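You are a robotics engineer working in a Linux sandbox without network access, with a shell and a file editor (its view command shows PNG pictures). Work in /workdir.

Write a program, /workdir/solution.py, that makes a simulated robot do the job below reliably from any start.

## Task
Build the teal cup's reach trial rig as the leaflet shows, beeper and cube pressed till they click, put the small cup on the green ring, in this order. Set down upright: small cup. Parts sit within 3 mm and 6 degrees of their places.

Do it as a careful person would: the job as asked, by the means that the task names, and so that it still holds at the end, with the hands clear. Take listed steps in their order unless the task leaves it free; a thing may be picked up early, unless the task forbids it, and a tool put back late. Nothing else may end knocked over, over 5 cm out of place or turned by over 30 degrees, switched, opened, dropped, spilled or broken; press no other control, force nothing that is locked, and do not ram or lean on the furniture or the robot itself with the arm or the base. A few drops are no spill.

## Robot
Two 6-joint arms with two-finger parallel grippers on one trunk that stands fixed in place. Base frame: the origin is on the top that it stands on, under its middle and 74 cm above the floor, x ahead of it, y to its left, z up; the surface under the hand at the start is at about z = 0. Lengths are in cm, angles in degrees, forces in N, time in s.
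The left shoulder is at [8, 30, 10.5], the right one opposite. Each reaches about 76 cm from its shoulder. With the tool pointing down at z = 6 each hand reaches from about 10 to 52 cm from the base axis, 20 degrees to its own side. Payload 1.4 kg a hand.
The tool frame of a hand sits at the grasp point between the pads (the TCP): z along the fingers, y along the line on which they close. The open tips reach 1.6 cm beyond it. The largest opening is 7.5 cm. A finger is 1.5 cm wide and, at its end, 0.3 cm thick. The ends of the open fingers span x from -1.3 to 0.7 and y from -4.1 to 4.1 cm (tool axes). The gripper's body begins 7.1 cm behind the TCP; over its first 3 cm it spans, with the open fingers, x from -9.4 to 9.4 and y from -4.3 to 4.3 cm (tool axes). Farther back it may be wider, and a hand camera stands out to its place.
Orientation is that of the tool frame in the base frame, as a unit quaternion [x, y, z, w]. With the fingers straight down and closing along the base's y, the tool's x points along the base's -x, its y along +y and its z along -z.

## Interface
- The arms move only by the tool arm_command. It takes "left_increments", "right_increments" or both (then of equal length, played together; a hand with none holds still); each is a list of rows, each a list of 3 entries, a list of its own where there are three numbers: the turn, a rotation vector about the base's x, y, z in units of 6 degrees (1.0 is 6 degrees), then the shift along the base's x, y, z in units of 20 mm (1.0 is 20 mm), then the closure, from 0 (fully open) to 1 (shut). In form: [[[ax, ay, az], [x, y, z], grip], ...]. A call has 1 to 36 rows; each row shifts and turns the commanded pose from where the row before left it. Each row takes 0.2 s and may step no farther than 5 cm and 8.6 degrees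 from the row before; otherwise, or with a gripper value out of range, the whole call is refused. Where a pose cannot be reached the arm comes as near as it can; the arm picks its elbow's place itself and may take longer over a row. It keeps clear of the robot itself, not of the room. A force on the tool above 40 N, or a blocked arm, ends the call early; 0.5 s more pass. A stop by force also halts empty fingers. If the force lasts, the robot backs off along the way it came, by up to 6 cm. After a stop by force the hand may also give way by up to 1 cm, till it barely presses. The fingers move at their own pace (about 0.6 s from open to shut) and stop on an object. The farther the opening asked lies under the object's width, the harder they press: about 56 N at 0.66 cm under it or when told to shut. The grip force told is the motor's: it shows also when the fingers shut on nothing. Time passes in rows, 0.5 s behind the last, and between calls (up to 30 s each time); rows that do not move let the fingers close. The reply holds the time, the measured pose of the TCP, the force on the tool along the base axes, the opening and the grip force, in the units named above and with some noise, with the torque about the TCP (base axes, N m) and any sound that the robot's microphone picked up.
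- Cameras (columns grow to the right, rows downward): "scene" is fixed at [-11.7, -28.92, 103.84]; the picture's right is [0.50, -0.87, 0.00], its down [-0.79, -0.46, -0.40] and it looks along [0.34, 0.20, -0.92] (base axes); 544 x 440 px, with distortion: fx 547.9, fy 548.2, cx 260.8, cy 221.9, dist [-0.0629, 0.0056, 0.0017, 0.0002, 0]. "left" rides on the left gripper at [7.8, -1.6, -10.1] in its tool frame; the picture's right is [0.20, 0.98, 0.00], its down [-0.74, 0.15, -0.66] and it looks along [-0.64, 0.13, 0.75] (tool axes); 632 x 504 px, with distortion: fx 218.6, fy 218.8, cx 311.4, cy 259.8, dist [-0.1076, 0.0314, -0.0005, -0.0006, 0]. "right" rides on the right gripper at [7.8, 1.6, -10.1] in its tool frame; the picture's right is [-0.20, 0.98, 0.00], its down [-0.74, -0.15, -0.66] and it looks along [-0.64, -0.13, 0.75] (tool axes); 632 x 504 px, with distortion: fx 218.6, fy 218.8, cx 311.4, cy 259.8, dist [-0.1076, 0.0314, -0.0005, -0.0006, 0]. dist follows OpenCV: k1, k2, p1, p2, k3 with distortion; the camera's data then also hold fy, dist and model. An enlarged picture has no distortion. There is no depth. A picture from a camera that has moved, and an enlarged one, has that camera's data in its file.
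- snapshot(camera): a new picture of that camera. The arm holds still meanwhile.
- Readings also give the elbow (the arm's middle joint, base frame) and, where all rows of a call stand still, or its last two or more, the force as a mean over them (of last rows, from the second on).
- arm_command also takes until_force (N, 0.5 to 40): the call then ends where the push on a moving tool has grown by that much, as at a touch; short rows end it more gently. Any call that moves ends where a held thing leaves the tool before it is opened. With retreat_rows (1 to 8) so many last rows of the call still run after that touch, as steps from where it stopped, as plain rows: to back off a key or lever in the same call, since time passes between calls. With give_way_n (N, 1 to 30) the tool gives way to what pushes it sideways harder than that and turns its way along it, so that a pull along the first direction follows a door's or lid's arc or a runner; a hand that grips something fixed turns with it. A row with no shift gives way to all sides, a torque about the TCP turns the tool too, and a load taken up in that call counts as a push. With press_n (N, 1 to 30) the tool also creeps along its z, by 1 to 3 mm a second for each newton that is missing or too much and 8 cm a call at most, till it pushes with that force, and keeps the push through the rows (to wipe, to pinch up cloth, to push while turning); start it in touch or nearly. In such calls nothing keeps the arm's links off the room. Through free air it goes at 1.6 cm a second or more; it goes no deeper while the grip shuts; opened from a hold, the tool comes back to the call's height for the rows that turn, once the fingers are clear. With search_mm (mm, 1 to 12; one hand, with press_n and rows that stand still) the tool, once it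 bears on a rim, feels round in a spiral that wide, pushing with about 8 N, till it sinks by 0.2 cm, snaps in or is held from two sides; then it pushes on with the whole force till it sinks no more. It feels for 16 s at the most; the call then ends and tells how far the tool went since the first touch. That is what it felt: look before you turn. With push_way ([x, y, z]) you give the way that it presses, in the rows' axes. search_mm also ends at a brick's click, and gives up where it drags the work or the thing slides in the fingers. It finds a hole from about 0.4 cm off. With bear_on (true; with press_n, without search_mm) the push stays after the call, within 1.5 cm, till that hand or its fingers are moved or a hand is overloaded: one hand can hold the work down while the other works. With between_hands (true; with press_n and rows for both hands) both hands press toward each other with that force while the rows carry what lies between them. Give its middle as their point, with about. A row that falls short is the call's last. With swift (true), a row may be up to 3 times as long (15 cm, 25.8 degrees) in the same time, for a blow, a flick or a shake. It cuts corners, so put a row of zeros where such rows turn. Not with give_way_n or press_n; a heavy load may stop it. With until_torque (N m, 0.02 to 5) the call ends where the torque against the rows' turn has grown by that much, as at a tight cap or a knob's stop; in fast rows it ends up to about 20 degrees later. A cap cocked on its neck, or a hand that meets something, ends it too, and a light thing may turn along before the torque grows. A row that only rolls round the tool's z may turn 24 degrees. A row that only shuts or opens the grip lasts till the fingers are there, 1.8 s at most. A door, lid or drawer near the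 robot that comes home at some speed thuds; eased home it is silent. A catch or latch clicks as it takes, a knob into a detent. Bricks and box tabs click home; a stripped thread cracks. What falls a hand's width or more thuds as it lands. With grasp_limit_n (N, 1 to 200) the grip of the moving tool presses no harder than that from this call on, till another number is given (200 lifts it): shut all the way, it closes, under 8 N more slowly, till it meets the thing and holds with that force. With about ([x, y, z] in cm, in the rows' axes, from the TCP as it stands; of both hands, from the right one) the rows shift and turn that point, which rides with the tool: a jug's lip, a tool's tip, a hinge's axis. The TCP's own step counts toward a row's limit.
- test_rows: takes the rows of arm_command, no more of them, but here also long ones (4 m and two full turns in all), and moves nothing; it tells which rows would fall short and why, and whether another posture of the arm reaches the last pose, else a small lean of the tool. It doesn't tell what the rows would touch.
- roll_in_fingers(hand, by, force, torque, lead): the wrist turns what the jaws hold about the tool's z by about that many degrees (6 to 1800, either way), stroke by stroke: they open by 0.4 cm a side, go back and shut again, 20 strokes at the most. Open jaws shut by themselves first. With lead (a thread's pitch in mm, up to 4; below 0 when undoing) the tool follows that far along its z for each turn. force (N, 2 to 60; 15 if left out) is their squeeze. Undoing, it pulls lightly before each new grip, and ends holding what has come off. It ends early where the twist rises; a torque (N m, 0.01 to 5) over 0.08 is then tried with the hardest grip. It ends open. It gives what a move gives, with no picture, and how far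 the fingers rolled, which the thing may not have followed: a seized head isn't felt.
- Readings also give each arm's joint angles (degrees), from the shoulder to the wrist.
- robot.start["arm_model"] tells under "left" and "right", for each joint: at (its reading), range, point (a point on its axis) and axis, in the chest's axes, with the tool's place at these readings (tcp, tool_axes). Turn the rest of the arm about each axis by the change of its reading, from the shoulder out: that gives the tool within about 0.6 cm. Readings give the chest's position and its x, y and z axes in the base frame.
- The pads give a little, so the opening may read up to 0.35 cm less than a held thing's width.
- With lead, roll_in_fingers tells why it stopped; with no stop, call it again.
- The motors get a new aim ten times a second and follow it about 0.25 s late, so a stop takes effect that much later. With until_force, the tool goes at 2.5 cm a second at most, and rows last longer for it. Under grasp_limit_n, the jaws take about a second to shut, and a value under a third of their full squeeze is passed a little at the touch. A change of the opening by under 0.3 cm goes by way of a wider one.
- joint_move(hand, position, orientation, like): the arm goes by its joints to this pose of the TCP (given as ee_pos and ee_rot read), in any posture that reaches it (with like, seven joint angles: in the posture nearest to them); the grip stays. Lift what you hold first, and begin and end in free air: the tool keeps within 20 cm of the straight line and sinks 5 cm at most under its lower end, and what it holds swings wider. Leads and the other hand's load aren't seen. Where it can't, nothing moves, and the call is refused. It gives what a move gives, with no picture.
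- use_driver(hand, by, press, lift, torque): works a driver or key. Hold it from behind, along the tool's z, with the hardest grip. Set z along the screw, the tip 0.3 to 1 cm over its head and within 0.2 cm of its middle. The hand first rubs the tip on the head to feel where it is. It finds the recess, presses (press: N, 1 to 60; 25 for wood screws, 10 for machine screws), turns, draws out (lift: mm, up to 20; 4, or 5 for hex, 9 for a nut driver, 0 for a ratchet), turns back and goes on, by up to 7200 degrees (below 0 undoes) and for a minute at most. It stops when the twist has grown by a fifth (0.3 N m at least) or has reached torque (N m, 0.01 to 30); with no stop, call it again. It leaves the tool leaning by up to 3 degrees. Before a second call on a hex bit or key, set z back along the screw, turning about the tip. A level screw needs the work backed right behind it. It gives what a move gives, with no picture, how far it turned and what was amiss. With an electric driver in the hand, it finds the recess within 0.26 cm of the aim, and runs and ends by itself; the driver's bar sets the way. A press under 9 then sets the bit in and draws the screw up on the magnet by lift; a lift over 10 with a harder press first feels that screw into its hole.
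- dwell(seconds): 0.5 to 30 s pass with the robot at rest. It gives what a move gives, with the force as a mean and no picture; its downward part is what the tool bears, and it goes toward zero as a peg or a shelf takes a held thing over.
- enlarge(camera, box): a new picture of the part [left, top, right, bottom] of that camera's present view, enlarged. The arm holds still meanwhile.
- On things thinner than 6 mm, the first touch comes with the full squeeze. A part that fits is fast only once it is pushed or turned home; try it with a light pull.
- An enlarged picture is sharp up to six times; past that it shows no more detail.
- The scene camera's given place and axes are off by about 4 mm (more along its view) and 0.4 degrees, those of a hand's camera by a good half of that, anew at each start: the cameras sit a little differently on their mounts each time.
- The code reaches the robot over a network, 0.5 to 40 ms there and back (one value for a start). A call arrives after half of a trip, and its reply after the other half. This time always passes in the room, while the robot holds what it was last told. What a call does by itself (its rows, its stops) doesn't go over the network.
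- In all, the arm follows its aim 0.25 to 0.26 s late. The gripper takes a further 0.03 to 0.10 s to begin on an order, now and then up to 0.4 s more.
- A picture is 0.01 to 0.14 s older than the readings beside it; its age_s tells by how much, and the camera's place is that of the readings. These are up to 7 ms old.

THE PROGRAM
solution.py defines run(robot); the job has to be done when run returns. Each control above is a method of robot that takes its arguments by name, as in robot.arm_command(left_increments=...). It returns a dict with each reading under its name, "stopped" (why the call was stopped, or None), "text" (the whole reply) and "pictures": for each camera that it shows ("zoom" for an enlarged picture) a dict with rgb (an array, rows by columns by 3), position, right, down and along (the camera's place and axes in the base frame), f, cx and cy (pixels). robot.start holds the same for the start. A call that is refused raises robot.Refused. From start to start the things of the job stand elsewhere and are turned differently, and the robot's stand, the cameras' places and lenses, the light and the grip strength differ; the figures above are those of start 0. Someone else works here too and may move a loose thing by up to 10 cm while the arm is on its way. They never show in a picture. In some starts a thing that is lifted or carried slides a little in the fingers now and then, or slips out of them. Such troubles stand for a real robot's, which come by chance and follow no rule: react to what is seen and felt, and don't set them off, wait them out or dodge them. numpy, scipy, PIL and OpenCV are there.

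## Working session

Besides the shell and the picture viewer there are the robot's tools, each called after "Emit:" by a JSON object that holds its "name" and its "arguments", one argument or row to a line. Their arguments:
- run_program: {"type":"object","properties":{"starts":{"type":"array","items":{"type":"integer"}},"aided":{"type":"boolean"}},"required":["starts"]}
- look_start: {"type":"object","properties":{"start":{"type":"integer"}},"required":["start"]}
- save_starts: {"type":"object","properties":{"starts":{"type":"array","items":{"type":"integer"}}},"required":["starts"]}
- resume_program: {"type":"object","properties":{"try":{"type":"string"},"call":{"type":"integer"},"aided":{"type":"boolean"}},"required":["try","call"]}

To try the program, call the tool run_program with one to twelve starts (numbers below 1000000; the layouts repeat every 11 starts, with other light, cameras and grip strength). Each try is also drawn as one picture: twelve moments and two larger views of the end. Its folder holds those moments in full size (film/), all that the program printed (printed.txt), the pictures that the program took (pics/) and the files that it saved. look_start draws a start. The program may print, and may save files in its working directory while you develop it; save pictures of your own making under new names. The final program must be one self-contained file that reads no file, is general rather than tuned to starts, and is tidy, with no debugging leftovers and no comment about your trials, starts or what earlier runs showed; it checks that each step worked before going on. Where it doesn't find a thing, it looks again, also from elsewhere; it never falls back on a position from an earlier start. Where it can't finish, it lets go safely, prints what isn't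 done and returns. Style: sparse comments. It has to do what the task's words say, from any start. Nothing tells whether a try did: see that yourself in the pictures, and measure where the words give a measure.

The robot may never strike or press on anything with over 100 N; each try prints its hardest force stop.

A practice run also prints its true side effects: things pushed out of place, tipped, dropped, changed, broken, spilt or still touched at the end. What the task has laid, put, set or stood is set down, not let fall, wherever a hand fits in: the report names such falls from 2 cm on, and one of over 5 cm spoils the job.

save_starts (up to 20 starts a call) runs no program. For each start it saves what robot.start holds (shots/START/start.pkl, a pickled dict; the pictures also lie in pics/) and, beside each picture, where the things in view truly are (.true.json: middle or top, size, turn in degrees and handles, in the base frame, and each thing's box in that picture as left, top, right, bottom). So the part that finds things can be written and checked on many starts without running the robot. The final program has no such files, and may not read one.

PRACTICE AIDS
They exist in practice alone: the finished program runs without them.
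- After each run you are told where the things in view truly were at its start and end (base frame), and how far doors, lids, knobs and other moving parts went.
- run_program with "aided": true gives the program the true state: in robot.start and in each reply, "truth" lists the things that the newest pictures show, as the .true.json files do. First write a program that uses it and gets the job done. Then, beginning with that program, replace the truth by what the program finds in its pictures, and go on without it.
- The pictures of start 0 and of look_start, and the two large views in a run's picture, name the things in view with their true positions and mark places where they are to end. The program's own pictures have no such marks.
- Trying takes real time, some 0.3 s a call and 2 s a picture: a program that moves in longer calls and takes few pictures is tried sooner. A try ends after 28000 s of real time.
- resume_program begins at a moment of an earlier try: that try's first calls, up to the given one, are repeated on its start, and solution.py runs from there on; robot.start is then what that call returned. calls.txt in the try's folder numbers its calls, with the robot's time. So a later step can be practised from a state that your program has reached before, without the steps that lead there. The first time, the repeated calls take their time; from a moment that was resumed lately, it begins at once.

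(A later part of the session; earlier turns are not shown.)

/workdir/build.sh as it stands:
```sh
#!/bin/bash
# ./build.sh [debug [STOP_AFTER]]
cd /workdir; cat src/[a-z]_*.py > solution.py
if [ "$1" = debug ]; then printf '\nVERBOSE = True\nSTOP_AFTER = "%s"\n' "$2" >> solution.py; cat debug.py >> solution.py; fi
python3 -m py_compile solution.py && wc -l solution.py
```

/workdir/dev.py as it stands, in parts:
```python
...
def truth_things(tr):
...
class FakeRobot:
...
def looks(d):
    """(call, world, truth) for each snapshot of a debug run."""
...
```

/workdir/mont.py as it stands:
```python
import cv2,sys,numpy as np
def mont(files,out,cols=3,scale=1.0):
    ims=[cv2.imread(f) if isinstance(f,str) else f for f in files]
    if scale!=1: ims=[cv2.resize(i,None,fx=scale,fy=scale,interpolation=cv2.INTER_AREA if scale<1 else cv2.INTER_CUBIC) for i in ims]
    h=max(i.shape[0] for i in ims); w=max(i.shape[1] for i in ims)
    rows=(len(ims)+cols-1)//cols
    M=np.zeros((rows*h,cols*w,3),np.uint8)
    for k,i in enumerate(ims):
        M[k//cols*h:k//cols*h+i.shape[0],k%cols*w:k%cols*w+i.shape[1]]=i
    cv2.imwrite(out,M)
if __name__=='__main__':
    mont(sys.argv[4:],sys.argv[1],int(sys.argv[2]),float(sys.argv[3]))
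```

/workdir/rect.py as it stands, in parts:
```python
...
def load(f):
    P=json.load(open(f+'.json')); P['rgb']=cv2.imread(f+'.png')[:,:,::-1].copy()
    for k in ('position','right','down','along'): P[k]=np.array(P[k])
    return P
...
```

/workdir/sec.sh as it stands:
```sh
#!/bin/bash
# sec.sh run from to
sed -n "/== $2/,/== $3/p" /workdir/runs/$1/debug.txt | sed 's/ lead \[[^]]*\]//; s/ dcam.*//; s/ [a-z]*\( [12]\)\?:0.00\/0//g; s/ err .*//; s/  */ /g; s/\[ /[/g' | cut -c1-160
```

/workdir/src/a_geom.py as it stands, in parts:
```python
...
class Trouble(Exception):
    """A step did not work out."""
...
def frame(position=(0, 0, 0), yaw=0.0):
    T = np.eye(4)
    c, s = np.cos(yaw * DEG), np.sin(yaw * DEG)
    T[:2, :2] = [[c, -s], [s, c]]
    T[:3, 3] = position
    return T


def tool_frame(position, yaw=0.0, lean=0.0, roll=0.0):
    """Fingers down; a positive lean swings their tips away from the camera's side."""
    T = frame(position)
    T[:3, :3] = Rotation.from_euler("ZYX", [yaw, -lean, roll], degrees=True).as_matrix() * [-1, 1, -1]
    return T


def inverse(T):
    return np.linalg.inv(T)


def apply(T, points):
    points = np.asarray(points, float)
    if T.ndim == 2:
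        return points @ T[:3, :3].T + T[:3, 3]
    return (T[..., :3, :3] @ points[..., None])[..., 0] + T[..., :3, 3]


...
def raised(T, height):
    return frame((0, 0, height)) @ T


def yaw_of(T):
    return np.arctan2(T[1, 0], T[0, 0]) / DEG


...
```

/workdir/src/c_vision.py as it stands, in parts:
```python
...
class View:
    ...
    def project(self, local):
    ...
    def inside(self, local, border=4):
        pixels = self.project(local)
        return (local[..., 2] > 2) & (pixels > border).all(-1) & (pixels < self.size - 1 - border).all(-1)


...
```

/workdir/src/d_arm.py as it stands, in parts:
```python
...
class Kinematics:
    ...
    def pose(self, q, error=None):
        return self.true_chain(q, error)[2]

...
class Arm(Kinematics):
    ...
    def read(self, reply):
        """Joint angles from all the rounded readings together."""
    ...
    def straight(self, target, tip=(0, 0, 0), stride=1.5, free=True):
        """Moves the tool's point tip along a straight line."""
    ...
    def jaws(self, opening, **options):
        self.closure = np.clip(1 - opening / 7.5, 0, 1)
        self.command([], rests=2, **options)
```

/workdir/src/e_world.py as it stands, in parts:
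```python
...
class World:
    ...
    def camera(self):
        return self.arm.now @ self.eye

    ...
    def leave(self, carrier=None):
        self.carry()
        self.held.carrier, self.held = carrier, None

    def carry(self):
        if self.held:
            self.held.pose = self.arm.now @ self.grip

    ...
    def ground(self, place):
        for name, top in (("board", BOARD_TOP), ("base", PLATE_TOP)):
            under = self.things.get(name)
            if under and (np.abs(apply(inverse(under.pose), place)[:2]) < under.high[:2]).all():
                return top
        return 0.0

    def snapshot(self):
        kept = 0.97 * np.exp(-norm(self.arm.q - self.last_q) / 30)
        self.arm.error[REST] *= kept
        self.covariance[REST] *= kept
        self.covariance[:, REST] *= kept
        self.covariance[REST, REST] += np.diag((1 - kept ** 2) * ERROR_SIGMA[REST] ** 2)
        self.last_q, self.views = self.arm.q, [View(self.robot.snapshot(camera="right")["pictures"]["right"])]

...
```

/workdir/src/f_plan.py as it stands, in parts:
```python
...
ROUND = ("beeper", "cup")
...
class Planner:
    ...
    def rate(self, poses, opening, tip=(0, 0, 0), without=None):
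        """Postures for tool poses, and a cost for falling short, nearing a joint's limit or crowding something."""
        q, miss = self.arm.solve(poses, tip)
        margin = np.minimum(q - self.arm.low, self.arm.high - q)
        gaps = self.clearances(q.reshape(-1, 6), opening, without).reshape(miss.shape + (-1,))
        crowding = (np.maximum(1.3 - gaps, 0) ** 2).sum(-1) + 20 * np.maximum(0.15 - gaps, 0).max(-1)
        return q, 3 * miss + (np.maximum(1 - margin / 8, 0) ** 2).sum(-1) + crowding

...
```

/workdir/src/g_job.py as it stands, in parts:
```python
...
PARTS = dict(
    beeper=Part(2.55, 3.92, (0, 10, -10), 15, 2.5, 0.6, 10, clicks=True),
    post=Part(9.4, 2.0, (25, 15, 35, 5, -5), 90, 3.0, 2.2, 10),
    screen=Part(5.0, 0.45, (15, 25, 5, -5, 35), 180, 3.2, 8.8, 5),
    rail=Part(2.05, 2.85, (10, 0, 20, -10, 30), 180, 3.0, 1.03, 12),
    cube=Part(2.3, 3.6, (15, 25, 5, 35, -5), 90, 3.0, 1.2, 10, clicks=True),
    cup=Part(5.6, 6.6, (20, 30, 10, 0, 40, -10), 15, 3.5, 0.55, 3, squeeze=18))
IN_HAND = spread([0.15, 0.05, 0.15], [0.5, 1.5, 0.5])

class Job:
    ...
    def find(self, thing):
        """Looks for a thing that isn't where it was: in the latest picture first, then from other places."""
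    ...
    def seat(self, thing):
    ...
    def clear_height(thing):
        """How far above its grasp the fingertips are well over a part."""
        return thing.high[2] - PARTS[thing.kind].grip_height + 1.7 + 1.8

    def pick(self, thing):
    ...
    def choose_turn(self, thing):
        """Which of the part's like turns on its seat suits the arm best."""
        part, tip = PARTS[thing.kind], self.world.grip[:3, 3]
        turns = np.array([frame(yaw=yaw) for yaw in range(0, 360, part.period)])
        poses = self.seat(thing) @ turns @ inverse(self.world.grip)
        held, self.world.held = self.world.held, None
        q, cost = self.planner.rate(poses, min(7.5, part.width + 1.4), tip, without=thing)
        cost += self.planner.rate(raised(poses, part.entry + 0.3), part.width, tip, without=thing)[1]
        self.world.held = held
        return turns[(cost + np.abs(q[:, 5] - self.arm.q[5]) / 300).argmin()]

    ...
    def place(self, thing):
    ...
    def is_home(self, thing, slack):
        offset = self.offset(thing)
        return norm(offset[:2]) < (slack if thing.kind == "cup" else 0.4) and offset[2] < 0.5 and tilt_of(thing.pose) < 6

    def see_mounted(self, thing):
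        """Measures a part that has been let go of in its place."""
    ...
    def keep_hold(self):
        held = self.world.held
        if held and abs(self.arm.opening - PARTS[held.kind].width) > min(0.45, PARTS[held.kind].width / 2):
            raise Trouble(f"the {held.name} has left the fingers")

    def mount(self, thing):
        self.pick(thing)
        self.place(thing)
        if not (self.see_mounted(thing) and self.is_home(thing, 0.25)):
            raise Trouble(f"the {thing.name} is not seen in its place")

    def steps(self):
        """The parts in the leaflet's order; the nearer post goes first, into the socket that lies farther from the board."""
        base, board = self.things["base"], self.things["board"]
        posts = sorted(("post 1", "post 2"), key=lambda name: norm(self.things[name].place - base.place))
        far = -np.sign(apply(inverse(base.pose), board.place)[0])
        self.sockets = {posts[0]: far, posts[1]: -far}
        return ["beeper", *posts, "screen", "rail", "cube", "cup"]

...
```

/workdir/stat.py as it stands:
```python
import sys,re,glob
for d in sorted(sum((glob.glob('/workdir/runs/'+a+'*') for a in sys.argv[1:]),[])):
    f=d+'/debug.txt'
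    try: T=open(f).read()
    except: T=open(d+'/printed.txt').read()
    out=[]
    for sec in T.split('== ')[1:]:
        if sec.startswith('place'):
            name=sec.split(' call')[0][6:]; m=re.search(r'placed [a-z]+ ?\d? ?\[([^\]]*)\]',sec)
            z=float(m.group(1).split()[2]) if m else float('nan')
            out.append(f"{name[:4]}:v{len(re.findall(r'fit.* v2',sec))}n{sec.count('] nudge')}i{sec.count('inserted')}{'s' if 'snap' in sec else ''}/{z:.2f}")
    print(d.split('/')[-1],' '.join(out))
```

Emit:
{"name": "run_program", "arguments": {
  "starts": [4,6,7,8],
  "aided": true
}}

```text
start 4: the program ran to its end; ended at 332 s after 214 calls; force stops 0; side effects: none; picture: runs/013_start4/film.png
truly, at the start (base frame, cm): trial base middle [24.1, -19.8, 1.8], turned -93.0 degrees; slotted post middle [27.6, 19.6, 6.3], turned -97.0 degrees; slotted post middle [26.8, 13.2, 6.3], turned -97.0 degrees; orange screen middle [33.0, 10.4, 4.6], turned -97.0 degrees; top rail middle [19.7, 13.1, 2.3], turned -97.0 degrees; marker cube middle [26.1, 7.7, 2.6], turned -97.0 degrees; blue beeper middle [25.3, 1.3, 2.0], turned -97.0 degrees; small cup middle [28.2, -44.7, 4.1], turned -133.0 degrees; green ring top [21.4, -23.6, 1.4], turned -93.0 degrees; yellow wooden block middle [33.0, 29.0, 2.0], turned -76.0 degrees; blue wooden block middle [28.0, 40.0, 2.0], turned -93.0 degrees; trial rig leaflet middle [53.0, 16.5, 13.3], turned -90.0 degrees; red tomato tub middle [45.2, -44.9, 4.1], turned -36.0 degrees; microphone mute button middle [50.6, -16.0, 4.3], slid to -0.0 (shut 0.0, open 0.2); red wooden block middle [23.0, 32.0, 2.0], turned -110.0 degrees; microphone middle [47.5, -14.4, 2.8], turned -26.0 degrees
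truly, at the end (base frame, cm): trial base middle [24.2, -19.7, 1.8], turned -93.0 degrees; slotted post middle [30.1, -12.1, 6.9], turned -93.0 degrees; slotted post middle [29.2, -28.0, 6.9], turned 177.0 degrees; orange screen middle [29.7, -20.1, 7.4], turned -93.0 degrees; top rail middle [29.6, -20.0, 12.9], turned -93.0 degrees; marker cube middle [29.6, -20.0, 15.0], turned -93.0 degrees; blue beeper middle [22.5, -13.6, 2.6], turned -108.0 degrees; small cup middle [21.3, -23.6, 5.5], turned -96.0 degrees; green ring top [21.4, -23.6, 1.4], turned -93.0 degrees; blue wooden block middle [28.0, 40.0, 2.0], turned -93.0 degrees; green wooden block middle [22.0, 50.0, 2.0], turned -59.0 degrees; cereal bowl middle [52.0, 47.0, 3.4], turned -90.0 degrees; yellow wooden block middle [33.0, 29.0, 2.0], turned -76.0 degrees; red wooden block middle [23.0, 32.0, 2.0], turned -110.0 degrees; foam windscreen middle [42.0, -11.7, 3.7], turned -26.0 degrees; microphone middle [47.5, -14.4, 2.8], turned -26.0 degrees
truly, parts that move: microphone mute button slides from 0 (shut) to 2 (open) mm: -0 at the start, -0 to -0 on the way, -0 at the end
OK

start 6: the program ran to its end; ended at 313 s after 207 calls; force stops 0; side effects: none; picture: runs/013_start6/film.png
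truly, at the start (base frame, cm): trial base middle [22.9, -18.2, 1.8], turned -93.0 degrees; slotted post middle [21.9, 17.0, 6.3], turned -88.0 degrees; slotted post middle [22.1, 10.5, 6.3], turned -88.0 degrees; orange screen middle [28.7, 8.7, 4.6], turned -88.0 degrees; top rail middle [15.2, 9.2, 2.3], turned -88.0 degrees; marker cube middle [22.3, 5.0, 2.6], turned -88.0 degrees; blue beeper middle [22.5, -1.5, 2.0], turned -88.0 degrees; small cup middle [25.3, -45.2, 4.1], turned -128.0 degrees; green ring top [20.2, -22.1, 1.4], turned -93.0 degrees; yellow wooden block middle [33.0, 29.0, 2.0], turned -76.0 degrees; blue wooden block middle [28.0, 40.0, 2.0], turned -93.0 degrees; trial rig leaflet middle [53.0, 16.5, 13.3], turned -90.0 degrees; microphone mute button middle [50.6, -16.0, 4.3], slid to -0.0 (shut 0.0, open 0.2); red wooden block middle [23.0, 32.0, 2.0], turned -110.0 degrees; microphone middle [47.5, -14.4, 2.8], turned -26.0 degrees; foam windscreen middle [42.0, -11.7, 3.7], turned -26.0 degrees
truly, at the end (base frame, cm): trial base middle [22.9, -18.2, 1.8], turned -93.0 degrees; slotted post middle [28.8, -10.5, 6.9], turned -93.0 degrees; slotted post middle [28.0, -26.5, 6.9], turned 177.0 degrees; orange screen middle [28.3, -18.6, 7.4], turned -93.0 degrees; top rail middle [28.3, -18.4, 12.9], turned -93.0 degrees; marker cube middle [28.3, -18.4, 15.0], turned -93.0 degrees; blue beeper middle [21.2, -12.1, 2.6], turned -91.0 degrees; small cup middle [20.3, -22.1, 5.5], turned -88.0 degrees; green ring top [20.2, -22.1, 1.4], turned -93.0 degrees; blue wooden block middle [28.0, 40.0, 2.0], turned -93.0 degrees; green wooden block middle [22.0, 50.0, 2.0], turned -59.0 degrees; yellow corn tub middle [23.0, 62.0, 2.8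], turned -60.0 degrees; cereal bowl middle [52.0, 47.0, 3.4], turned -90.0 degrees; red wooden block middle [23.0, 32.0, 2.0], turned -110.0 degrees; yellow wooden block middle [33.0, 29.0, 2.0], turned -76.0 degrees; foam windscreen middle [42.0, -11.7, 3.7], turned -26.0 degrees
truly, parts that move: microphone mute button slides from 0 (shut) to 2 (open) mm: -0 at the start, -0 to -0 on the way, -0 at the end
OK

start 7: the program ran to its end; ended at 328 s after 211 calls; force stops 0; side effects: none; picture: runs/013_start7/film.png
truly, at the start (base frame, cm): trial base middle [23.2, -41.6, 1.8], turned -90.0 degrees; slotted post middle [30.4, -0.7, 6.3], turned -99.0 degrees; slotted post middle [29.4, -7.1, 6.3], turned -99.0 degrees; orange screen middle [35.5, -10.0, 4.6], turned -99.0 degrees; top rail middle [22.3, -7.0, 2.3], turned -99.0 degrees; marker cube middle [28.6, -12.5, 2.6], turned -99.0 degrees; blue beeper middle [27.6, -19.0, 2.0], turned -99.0 degrees; small cup middle [26.7, -63.5, 4.1], turned -97.0 degrees; foam windscreen middle [42.0, -31.7, 3.7], turned -26.0 degrees; microphone middle [47.5, -34.4, 2.8], turned -26.0 degrees; microphone mute button middle [50.6, -36.0, 4.3], slid to -0.0 (shut 0.0, open 0.2); cereal bowl middle [52.0, 27.0, 3.4], turned -90.0 degrees; blue wooden block middle [28.0, 20.0, 2.0], turned -93.0 degrees; green wooden block middle [22.0, 30.0, 2.0], turned -59.0 degrees; yellow corn tub middle [23.0, 42.0, 2.8], turned -60.0 degrees; yellow wooden block middle [33.0, 9.0, 2.0], turned -76.0 degrees
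truly, at the end (base frame, cm): trial base middle [23.2, -41.6, 1.8], turned -90.0 degrees; slotted post middle [28.8, -33.7, 6.9], turned 180.0 degrees; slotted post middle [28.7, -49.7, 6.9], turned 180.0 degrees; orange screen middle [28.7, -41.6, 7.4], turned 90.0 degrees; top rail middle [28.8, -41.7, 12.9], turned 90.0 degrees; marker cube middle [28.8, -41.7, 15.0], turned 90.0 degrees; blue beeper middle [21.3, -35.6, 2.6], turned -134.0 degrees; small cup middle [20.6, -45.6, 5.5], turned -68.0 degrees; green ring top [20.7, -45.6, 1.4], turned -90.0 degrees; yellow corn tub middle [23.0, 42.0, 2.8], turned -60.0 degrees; grey tray middle [47.0, 53.0, 1.8], turned 0.0 degrees; green wooden block middle [22.0, 30.0, 2.0], turned -59.0 degrees; foam windscreen middle [42.0, -31.7, 3.7], turned -26.0 degrees; microphone middle [47.5, -34.4, 2.8], turned -26.0 degrees; cereal bowl middle [52.0, 27.0, 3.4], turned -90.0 degrees; blue wooden block middle [28.0, 20.0, 2.0], turned -93.0 degrees
truly, parts that move: microphone mute button slides from 0 (shut) to 2 (open) mm: -0 at the start, -0 to -0 on the way, -0 at the end
OK

start 8: the program ran to its end; ended at 332 s after 203 calls; force stops 0; side effects: none; picture: runs/013_start8/film.png
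truly, at the start (base frame, cm): trial base middle [23.4, -36.0, 1.8], turned -92.0 degrees; slotted post middle [22.3, 5.3, 6.3], turned -102.0 degrees; slotted post middle [21.0, -1.1, 6.3], turned -102.0 degrees; orange screen middle [27.0, -4.4, 4.6], turned -102.0 degrees; top rail middle [14.0, -0.7, 2.3], turned -102.0 degrees; marker cube middle [19.9, -6.5, 2.6], turned -102.0 degrees; blue beeper middle [18.6, -12.8, 2.0], turned -102.0 degrees; small cup middle [23.9, -56.7, 4.1], turned -82.0 degrees; green ring top [20.8, -39.9, 1.4], turned -92.0 degrees; foam windscreen middle [42.0, -21.7, 3.7], turned -26.0 degrees; microphone middle [47.5, -24.4, 2.8], turned -26.0 degrees; microphone mute button middle [50.6, -26.0, 4.3], slid to -0.0 (shut 0.0, open 0.2); blue wooden block middle [28.0, 30.0, 2.0], turned -93.0 degrees; yellow wooden block middle [33.0, 19.0, 2.0], turned -76.0 degrees; cereal bowl middle [52.0, 37.0, 3.4], turned -90.0 degrees; red wooden block middle [23.0, 22.0, 2.0], turned -110.0 degrees
truly, at the end (base frame, cm): trial base middle [23.4, -36.0, 1.8], turned -92.0 degrees; slotted post middle [29.2, -28.1, 6.9], turned 178.0 degrees; slotted post middle [28.7, -44.1, 6.9], turned 178.0 degrees; orange screen middle [28.9, -36.1, 7.4], turned 88.0 degrees; top rail middle [28.9, -36.2, 12.9], turned 88.0 degrees; marker cube middle [28.9, -36.2, 15.0], turned 88.0 degrees; blue beeper middle [21.6, -29.9, 2.6], turned -150.0 degrees; small cup middle [20.8, -39.8, 5.5], turned -56.0 degrees; green ring top [20.8, -39.9, 1.4], turned -92.0 degrees; yellow corn tub middle [23.0, 52.0, 2.8], turned -60.0 degrees; green wooden block middle [22.0, 40.0, 2.0], turned -59.0 degrees; blue wooden block middle [28.0, 30.0, 2.0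], turned -93.0 degrees; grey tray middle [47.0, 63.0, 1.8], turned 0.0 degrees; cereal bowl middle [52.0, 37.0, 3.4], turned -90.0 degrees; red tomato tub middle [42.3, -52.6, 4.1], turned -32.0 degrees; foam windscreen middle [42.0, -21.7, 3.7], turned -26.0 degrees
truly, parts that move: microphone mute button slides from 0 (shut) to 2 (open) mm: -0 at the start, -0 to -0 on the way, -0 at the end
OK    !! SLID cup [ 0.59 -0.    0.15 -0.1   1.59  0.07]
```

```bash
cd /workdir; python3 stat.py 013; ./sec.sh 013_start8 'pick cup' 'zzz' | head -60
```

```text
013_start4 beep:v2n3i1s/0.01 post:v3n2i1/-0.01 post:v3n4i1/-0.01 scre:v3n4i1/0.00 rail:v3n4i1/0.02 cube:v2n3i1s/-0.00 cup:v5n4i2/0.00
013_start6 beep:v2n4i1s/0.01 post:v3n4i1/-0.01 post:v3n6i1/-0.01 scre:v3n5i1/0.00 rail:v3n3i1/0.01 cube:v2n3i1s/0.01 cup:v3n4i1/0.00
013_start7 beep:v2n2i1s/0.01 post:v3n4i1/-0.01 post:v3n8i1/-0.01 scre:v3n4i1/0.00 rail:v3n4i1/0.01 cube:v2n3i1s/-0.00 cup:v4n13i2/0.00
013_start8 beep:v2n5i1s/0.01 post:v3n4i1/-0.01 post:v3n5i1/-0.01 scre:v3n7i1/0.01 rail:v3n3i1/0.01 cube:v2n3i1s/0.01 cup:v3n2i1/0.00
== pick cup call 178 t=291.5 cpu=98
 grasp yaw -31 lean 30
 [179] travel at [23.05 -57. 11.58] F [0.5 -1.2 -0.1] w 7.5 
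 fit68 [180] v1 base:0.70/45 post 2:0.62/43 screen:0.97/2 cup:0.53/177
 fit69 [181] v2 base:0.68/44 post 2:0.61/43 screen:0.98/2 cup:0.49/643
 [182] straight at [23.02 -56.97 10.08] F [0.8 0.2 0.8] w 7.5 
 [183] straight at [22.91 -57.08 5.64] F [-0.5 -0.3 1.1] w 7.5 
 fit70 [184] v1 cup:0.63/206
 [185] nudge at [23.01 -57.03 5.5 ] F [0.3 -0.2 1.5] w 7.5 
 [186] jaws at [23.05 -57.07 5.52] F [0. -0.1 1.9] w 6.5 
 [187] straight at [23.07 -57.06 8.84] F [0.6 -0.3 -0.9] w 6.49 
== place cup call 187 t=308.3 cpu=104
 [188] travel at [20.41 -40.44 9.04] F [0.7 -0.5 -0.2] w 6.44 rel [0.13 0.03 2.17] tilt [-0.01 -0.05] yaw -0.1
 fit71 [189] v1 base:0.79/172 post 1:0.45/25 post 2:0.61/4 cube:0.98/2 beeper:0.78/55 screen:0.87/22 rail:0.69/37 cup:0.66/189
 !! SLID cup [0.59 -0. 0.15 -0.1 1.59 0.07]
 grip [3.21 -0. 4.97] d [0.59 -0. 0.15 -0.1 1.59 0.07] rel [0.23 -0.49 1.69] tilt [1.85 -0.36] yaw -0.2
 fit72 [190] v2 base:0.66/363 post 1:0.44/25 post 2:0.64/4 cube:0.96/2 beeper:0.78/55 screen:0.93/29 rail:0.69/36 cup:0.65/439
 grip [3.22 0.03 4.95] d [0.01 0.04 -0.01 -0.15 0.06 0.1 ] rel [0.2 -0.53 1.71] tilt [1.87 -0.5 ] yaw -0.3
 [191] straight at [20.63 -40.25 8.25] F [0.7 -2.2 1.6] w 6.44 rel [-0.06 -0.07 0.95] tilt [0.18 0.02] yaw -0.2
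 fit73 [192] v1 base:0.79/180 post 1:0.45/28 post 2:0.64/5 beeper:0.75/51 screen:0.96/20 rail:0.65/27 cup:0.70/189
 grip [3.21 0.01 4.97] d [-0.01 -0.02 0.02 0. -0.03 -0.01] rel [-0.04 -0.05 0.93] tilt [0.15 0.03] yaw -0.1
 fit74 [193] v2 base:0.63/386 post 1:0.45/28 post 2:0.65/5 beeper:0.75/51 screen:0.97/25 rail:0.64/26 cup:0.68/438
 grip [3.22 0.04 4.96] d [0.01 0.02 -0.01 -0.04 0.03 0.03] rel [-0.06 -0.08 0.94] tilt [0.16 -0.02] yaw -0.2
 [194] nudge at [20.7 -40.27 8.13] F [0.7 1.1 -0.5] w 6.44 rel [-0.06 0.03 0.83] tilt [-0.09 -0.16] yaw 1.4
 [195] nudge at [20.63 -40.27 7.42] F [0.2 -0.9 1.3] w 6.44 rel [-0. -0.04 0.12] tilt [-0.07 0.35] yaw 2.0
 [196] push at [20.63 -40.25 7.42] F [-0.3 -0.6 2. ] w 6.44 rel [-0.03 -0.05 0.11] tilt [-0.04 0.26] yaw 2.2
 [197] push at [20.59 -40.28 7.42] F [1. -0.2 3.1] w 6.44 rel [-0. -0.08 0.11] tilt [-0.07 0.29] yaw 2.1
 [198] push at [20.63 -40.25 7.43] F [-0.1 -0.4 0.9] w 6.44 rel [-0.02 -0.05 0.12] tilt [-0.05 0.37] yaw 2.3
 inserted True
 fit75 [199] v1 base:0.76/186 post 1:0.44/27 post 2:0.78/8 beeper:0.70/48 screen:0.94/21 rail:0.55/16 cup:0.68/190
 grip [3.21 0.01 4.97] d [-0.01 -0.03 0.02 0.08 -0.05 -0.06] rel [-0.01 0.01 0.12] tilt [-0.1 0.48] yaw 2.3
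 fit76 [200] v2 base:0.63/381 post 1:0.45/27 post 2:0.78/8 beeper:0.71/48 screen:0.94/21 rail:0.55/16 cup:0.63/438
 grip [3.22 0.03 4.95] d [0.01 0.03 -0.02 -0.07 0.04 0.05] rel [-0.03 -0.01 0.13] tilt [-0.09 0.41] yaw 2.3
 [201] jaws at [20.66 -40.23 7.44] F [0.1 -0.3 -0.6] w 7.51 
 [202] straight at [20.71 -40.23 13.36] F [-1. -0.6 -2.3] w 7.51 
 fit77 [203] v1 base:0.82/143 post 1:0.49/25 post 2:0.63/18 cube:0.47/52 beeper:0.82/52 screen:0.78/18 rail:0.43/46 cup:0.59/172
 placed cup [-0.04 0.05 0. ] [-0.02 0.01]
```

```bash
cd /workdir; cat > t18.py <<'E'
from dev import *
for n in range(11):
    st=pickle.load(open(f'shots/{n}/start.pkl','rb')); tr=[]
    for cam in ('scene','left','right'):
        f=f'shots/{n}/pics/000_{cam}.true.json'
        J=json.load(open(f)); J=J if isinstance(J,list) else J['things']
        for t in J:
            if 'centre' in t and not any(u['name']==t['name'] and u['centre']==t['centre'] for u in tr): tr.append(t)
    job=Job(FakeRobot(st)); job.things.update(truth_things(tr)); out=[]
    if 'board' not in job.things or 'cup' not in job.things or 'base' not in job.things: print(n,list(job.things)); continue
    for name in job.steps():
        thing=job.things[name]; part,seat=PARTS[thing.kind],job.seat(thing); self=job
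        if thing.kind not in ROUND:
            grasps = np.array([[tool_frame((0, 0, part.grip_height), yaw, lean) @ frame((0.2, 0, 0)) for yaw in range(0, 360, part.period)] for lean in part.leans])
            opening, top = min(7.5, part.width + 2), self.clear_height(thing)
            q, there = self.planner.rate(thing.pose @ grasps, opening)
            there += 0.3 * self.planner.rate(raised(thing.pose, max(top, part.lift)) @ grasps, opening)[1]
            seated, here = self.planner.rate(seat @ grasps, opening - 0.6, without=thing)
            here += self.planner.rate(raised(seat, part.entry + 0.3) @ grasps, part.width, without=thing)[1]
            cost = there[:, :, None] + here[:, None, :] + np.abs(q[:, :, None, 5] - seated[:, None, :, 5]) / 300
            cost += (np.abs(q[..., 5]) / 300 + 0.15 * np.arange(len(part.leans))[:, None])[..., None]
            same=np.diagonal(cost,axis1=1,axis2=2); l,y=np.unravel_index(same.argmin(),same.shape)
            out.append(f'{name[:4]} {cost.min():.1f}/{same.min():.1f}(l{part.leans[l]} y{y*part.period})')
        thing.pose=seat
    print(n,' '.join(out))
E
OMP_NUM_THREADS=1 python3 t18.py
```

```text
0 post 0.2/0.4(l25 y180) post 0.2/0.2(l25 y180) scre 0.4/0.4(l15 y180) rail 1.1/1.1(l10 y180) cube 0.9/0.9(l15 y180)
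1 post 0.3/0.8(l35 y90) post 0.6/0.6(l35 y180) scre 1.8/1.8(l25 y180) rail 1.2/1.2(l10 y180) cube 1.5/1.5(l15 y180)
2 post 0.2/0.6(l25 y180) post 0.6/0.6(l35 y180) scre 0.9/0.9(l25 y180) rail 1.2/1.2(l10 y180) cube 1.3/1.3(l15 y180)
3 post 0.2/0.6(l25 y90) post 0.3/0.5(l25 y90) scre 0.9/1.8(l-5 y180) rail 1.3/1.3(l0 y180) cube 1.3/1.9(l-5 y180)
4 post 0.2/0.4(l25 y180) post 0.5/0.5(l35 y180) scre 0.5/0.5(l25 y180) rail 1.1/1.1(l10 y180) cube 0.9/0.9(l15 y180)
5 post 0.2/0.7(l25 y90) post 0.2/0.4(l25 y180) scre 1.6/2.8(l-5 y180) rail 1.2/1.4(l0 y180) cube 1.8/2.5(l-5 y180)
6 post 0.3/0.3(l25 y180) post 0.2/0.2(l25 y180) scre 0.3/0.3(l15 y180) rail 1.1/1.1(l10 y180) cube 0.8/0.8(l15 y180)
7 post 0.2/0.6(l25 y90) post 0.2/0.5(l25 y90) scre 0.7/1.9(l-5 y180) rail 1.3/1.4(l0 y180) cube 1.1/1.9(l-5 y180)
8 post 0.2/0.7(l25 y90) post 0.2/0.4(l25 y180) scre 1.2/2.2(l-5 y180) rail 1.2/1.3(l0 y180) cube 1.5/2.2(l-5 y180)
9 post 0.2/0.7(l25 y90) post 0.2/0.6(l25 y90) scre 0.7/1.8(l-5 y180) rail 1.2/1.4(l0 y180) cube 1.1/1.9(l-5 y180)
10 post 0.3/0.3(l25 y180) post 0.5/0.5(l35 y180) scre 0.4/0.4(l25 y180) rail 1.1/1.1(l10 y180) cube 0.8/0.8(l15 y180)
```

```bash
cd /workdir; ls pics runs/002_start5/pics runs/003_start6/pics | head -60 | tr '\n' ' '
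```

```text
pics:  runs/002_start5/pics: 000_left.json 000_left.png 000_right.json 000_right.png 000_scene.json 000_scene.png 001_zoom.json 001_zoom.png 002_zoom.json 002_zoom.png 003_zoom.json 003_zoom.png 004_zoom.json 004_zoom.png 005_zoom.json 005_zoom.png 006_zoom.json 006_zoom.png 007_zoom.json 007_zoom.png 008_zoom.json 008_zoom.png 009_zoom.json 009_zoom.png 010_zoom.json 010_zoom.png 011_zoom.json 011_zoom.png 012_zoom.json 012_zoom.png 013_zoom.json 013_zoom.png 014_zoom.json 014_zoom.png 015_zoom.json 015_zoom.png  runs/003_start6/pics: 000_left.json 000_left.png 000_right.json 000_right.png 000_scene.json 000_scene.png 048_right.json 048_right.png 049_zoom.json 049_zoom.png 051_right.json 051_right.png 052_zoom.json 052_zoom.png 054_right.json 054_right.png 055_zoom.json 055_zoom.png 058_right.json 
```

```bash
cd /workdir; python3 mont.py tmp/m.png 5 0.42 runs/002_start5/pics/0*_zoom.png
```

```text
(no output)
```

View /workdir/tmp/m.png

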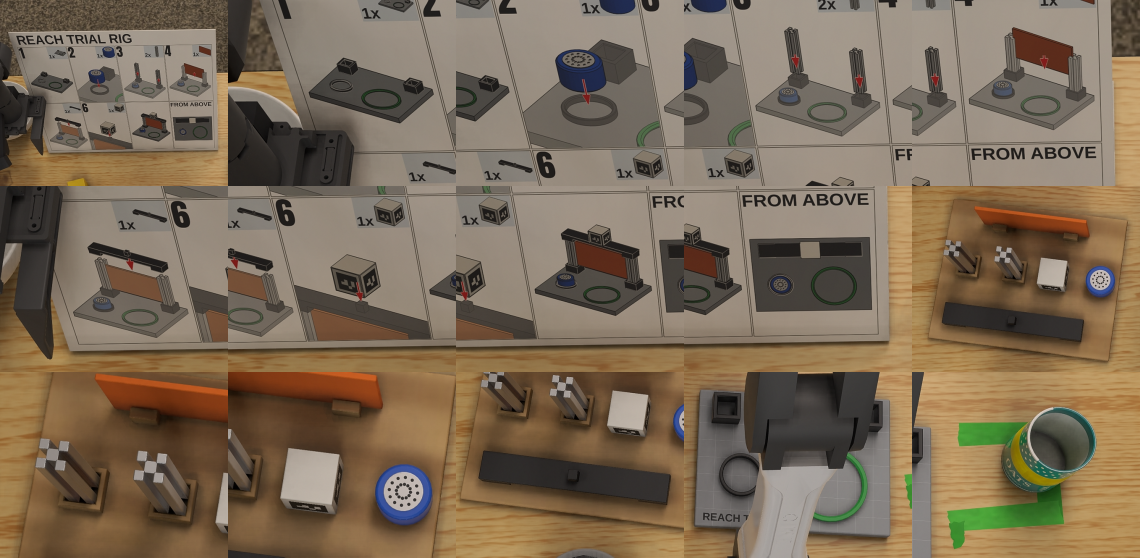

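```bash
cd /workdir; cat > t19.py <<'E'
from dev import *
ims=[cv2.resize(cv2.imread('runs/002_start5/pics/007_zoom.png')[130:330,230:440],(420,400),interpolation=cv2.INTER_CUBIC),cv2.resize(cv2.imread('runs/002_start5/pics/008_zoom.png')[60:200,290:437],(420,400),interpolation=cv2.INTER_CUBIC)]
faces=[]
for d in ['runs/013_start4','runs/013_start7','runs/013_start8','runs/013_start6']:
    L=list(looks(d)); row={}
    for c,s,make,tr in L:
        if s['things'].get('cube',(0,0))[1]!='board' and s['held']!='cube': continue
        w=make(); w.carry(); cube=w.things['cube']
        for v in w.views+w.zooms:
            for k in range(4):
                F=cube.pose@frame(yaw=90*k); Y,Z=np.meshgrid(np.linspace(-2,2,100),np.linspace(3.8,-.2,100)); P=apply(inverse(w.camera)@F,np.stack([0*Y+1.8,Y,Z],-1))
                px=v.project(P); 
                if not v.inside(P).all(): continue
                e=apply(inverse(F),w.camera[:3,3])
                if e[0]<3: continue
                area=cv2.contourArea(px[[0,0,-1,-1],[0,-1,-1,0]].astype('f4'))
                if area>row.get(k,(0,))[0]: row[k]=(area,cv2.remap(v.rgb,px.astype('f4'),None,cv2.INTER_CUBIC).clip(0,255).astype('u1')[:,:,::-1])
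    faces.append(np.hstack([row[k][1] if k in row else np.zeros((100,100,3),'u1') for k in range(4)]))
cv2.imwrite('tmp/m.png',np.hstack(ims+[np.vstack(faces)]))
E
OMP_NUM_THREADS=1 python3 t19.py
```

```text
(no output)
```

View /workdir/tmp/m.png

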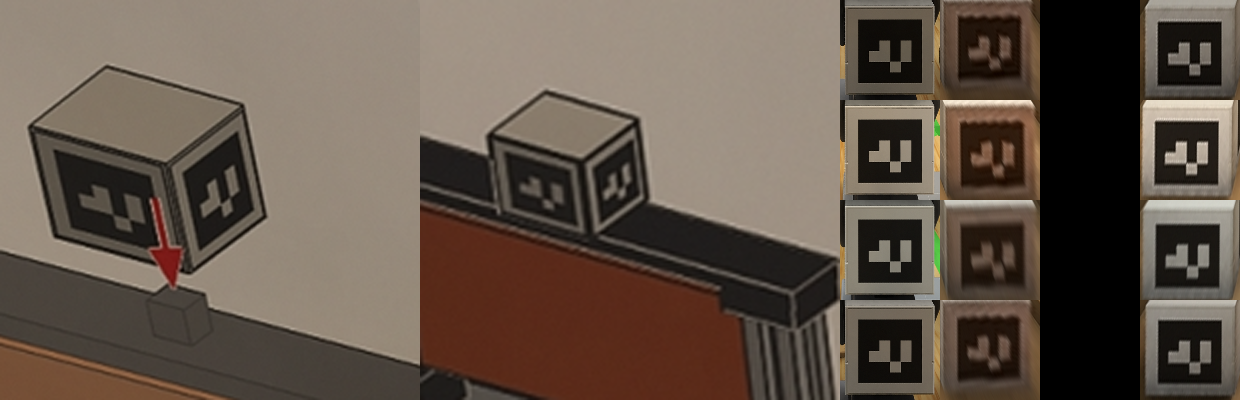

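```bash
cd /workdir; python3 - <<'E'
s=open('src/g_job.py').read()
s=s.replace('''        cost += (np.abs(q[..., 5]) / 300 + 0.15 * np.arange(len(part.leans))[:, None])[..., None]
''','''        cost += (np.abs(q[..., 5]) / 300 + 0.15 * np.arange(len(part.leans))[:, None])[..., None]
        cost += TURNING[thing.kind in ROUND] * (1 - np.eye(grasps.shape[1]))
''').replace('''        return turns[(cost + np.abs(q[:, 5] - self.arm.q[5]) / 300).argmin()]''','''        cost[1:] += TURNING[thing.kind in ROUND]
        return turns[(cost + np.abs(q[:, 5] - self.arm.q[5]) / 300).argmin()]''').replace("IN_HAND = ","TURNING = (0.55, 0.0)\nIN_HAND = ")
i=s.index('    def mount(self, thing):'); j=s.index('    def steps(self):')
s=s[:i]+'''    def recover(self, thing):
        """Gets the hand into free air, and finds the part again if it isn't held."""
        try:
            self.keep_hold()
        except Trouble:
            self.world.leave()
            self.arm.jaws(7.5)
            thing.pose = frame((*thing.place[:2], self.world.ground(thing.place)), yaw_of(thing.pose))
        self.arm.straight(raised(self.arm.now, 3), free=False)
        if not self.world.held:
            thing.carrier = None
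            self.world.snapshot()
            self.find(thing)

    def mount(self, thing):
        for _ in range(4):
            try:
                if not self.world.held:
                    self.pick(thing)
                self.place(thing)
                if self.see_mounted(thing) and self.is_home(thing, 0.25):
                    return
            except Trouble as trouble:
                print(f"!! {trouble}; trying again")
            self.recover(thing)
        raise Trouble(f"the {thing.name} could not be put in its place")

'''+s[j:]
open('src/g_job.py','w').write(s)
E
./build.sh debug none
```

```text
1509 solution.py
```

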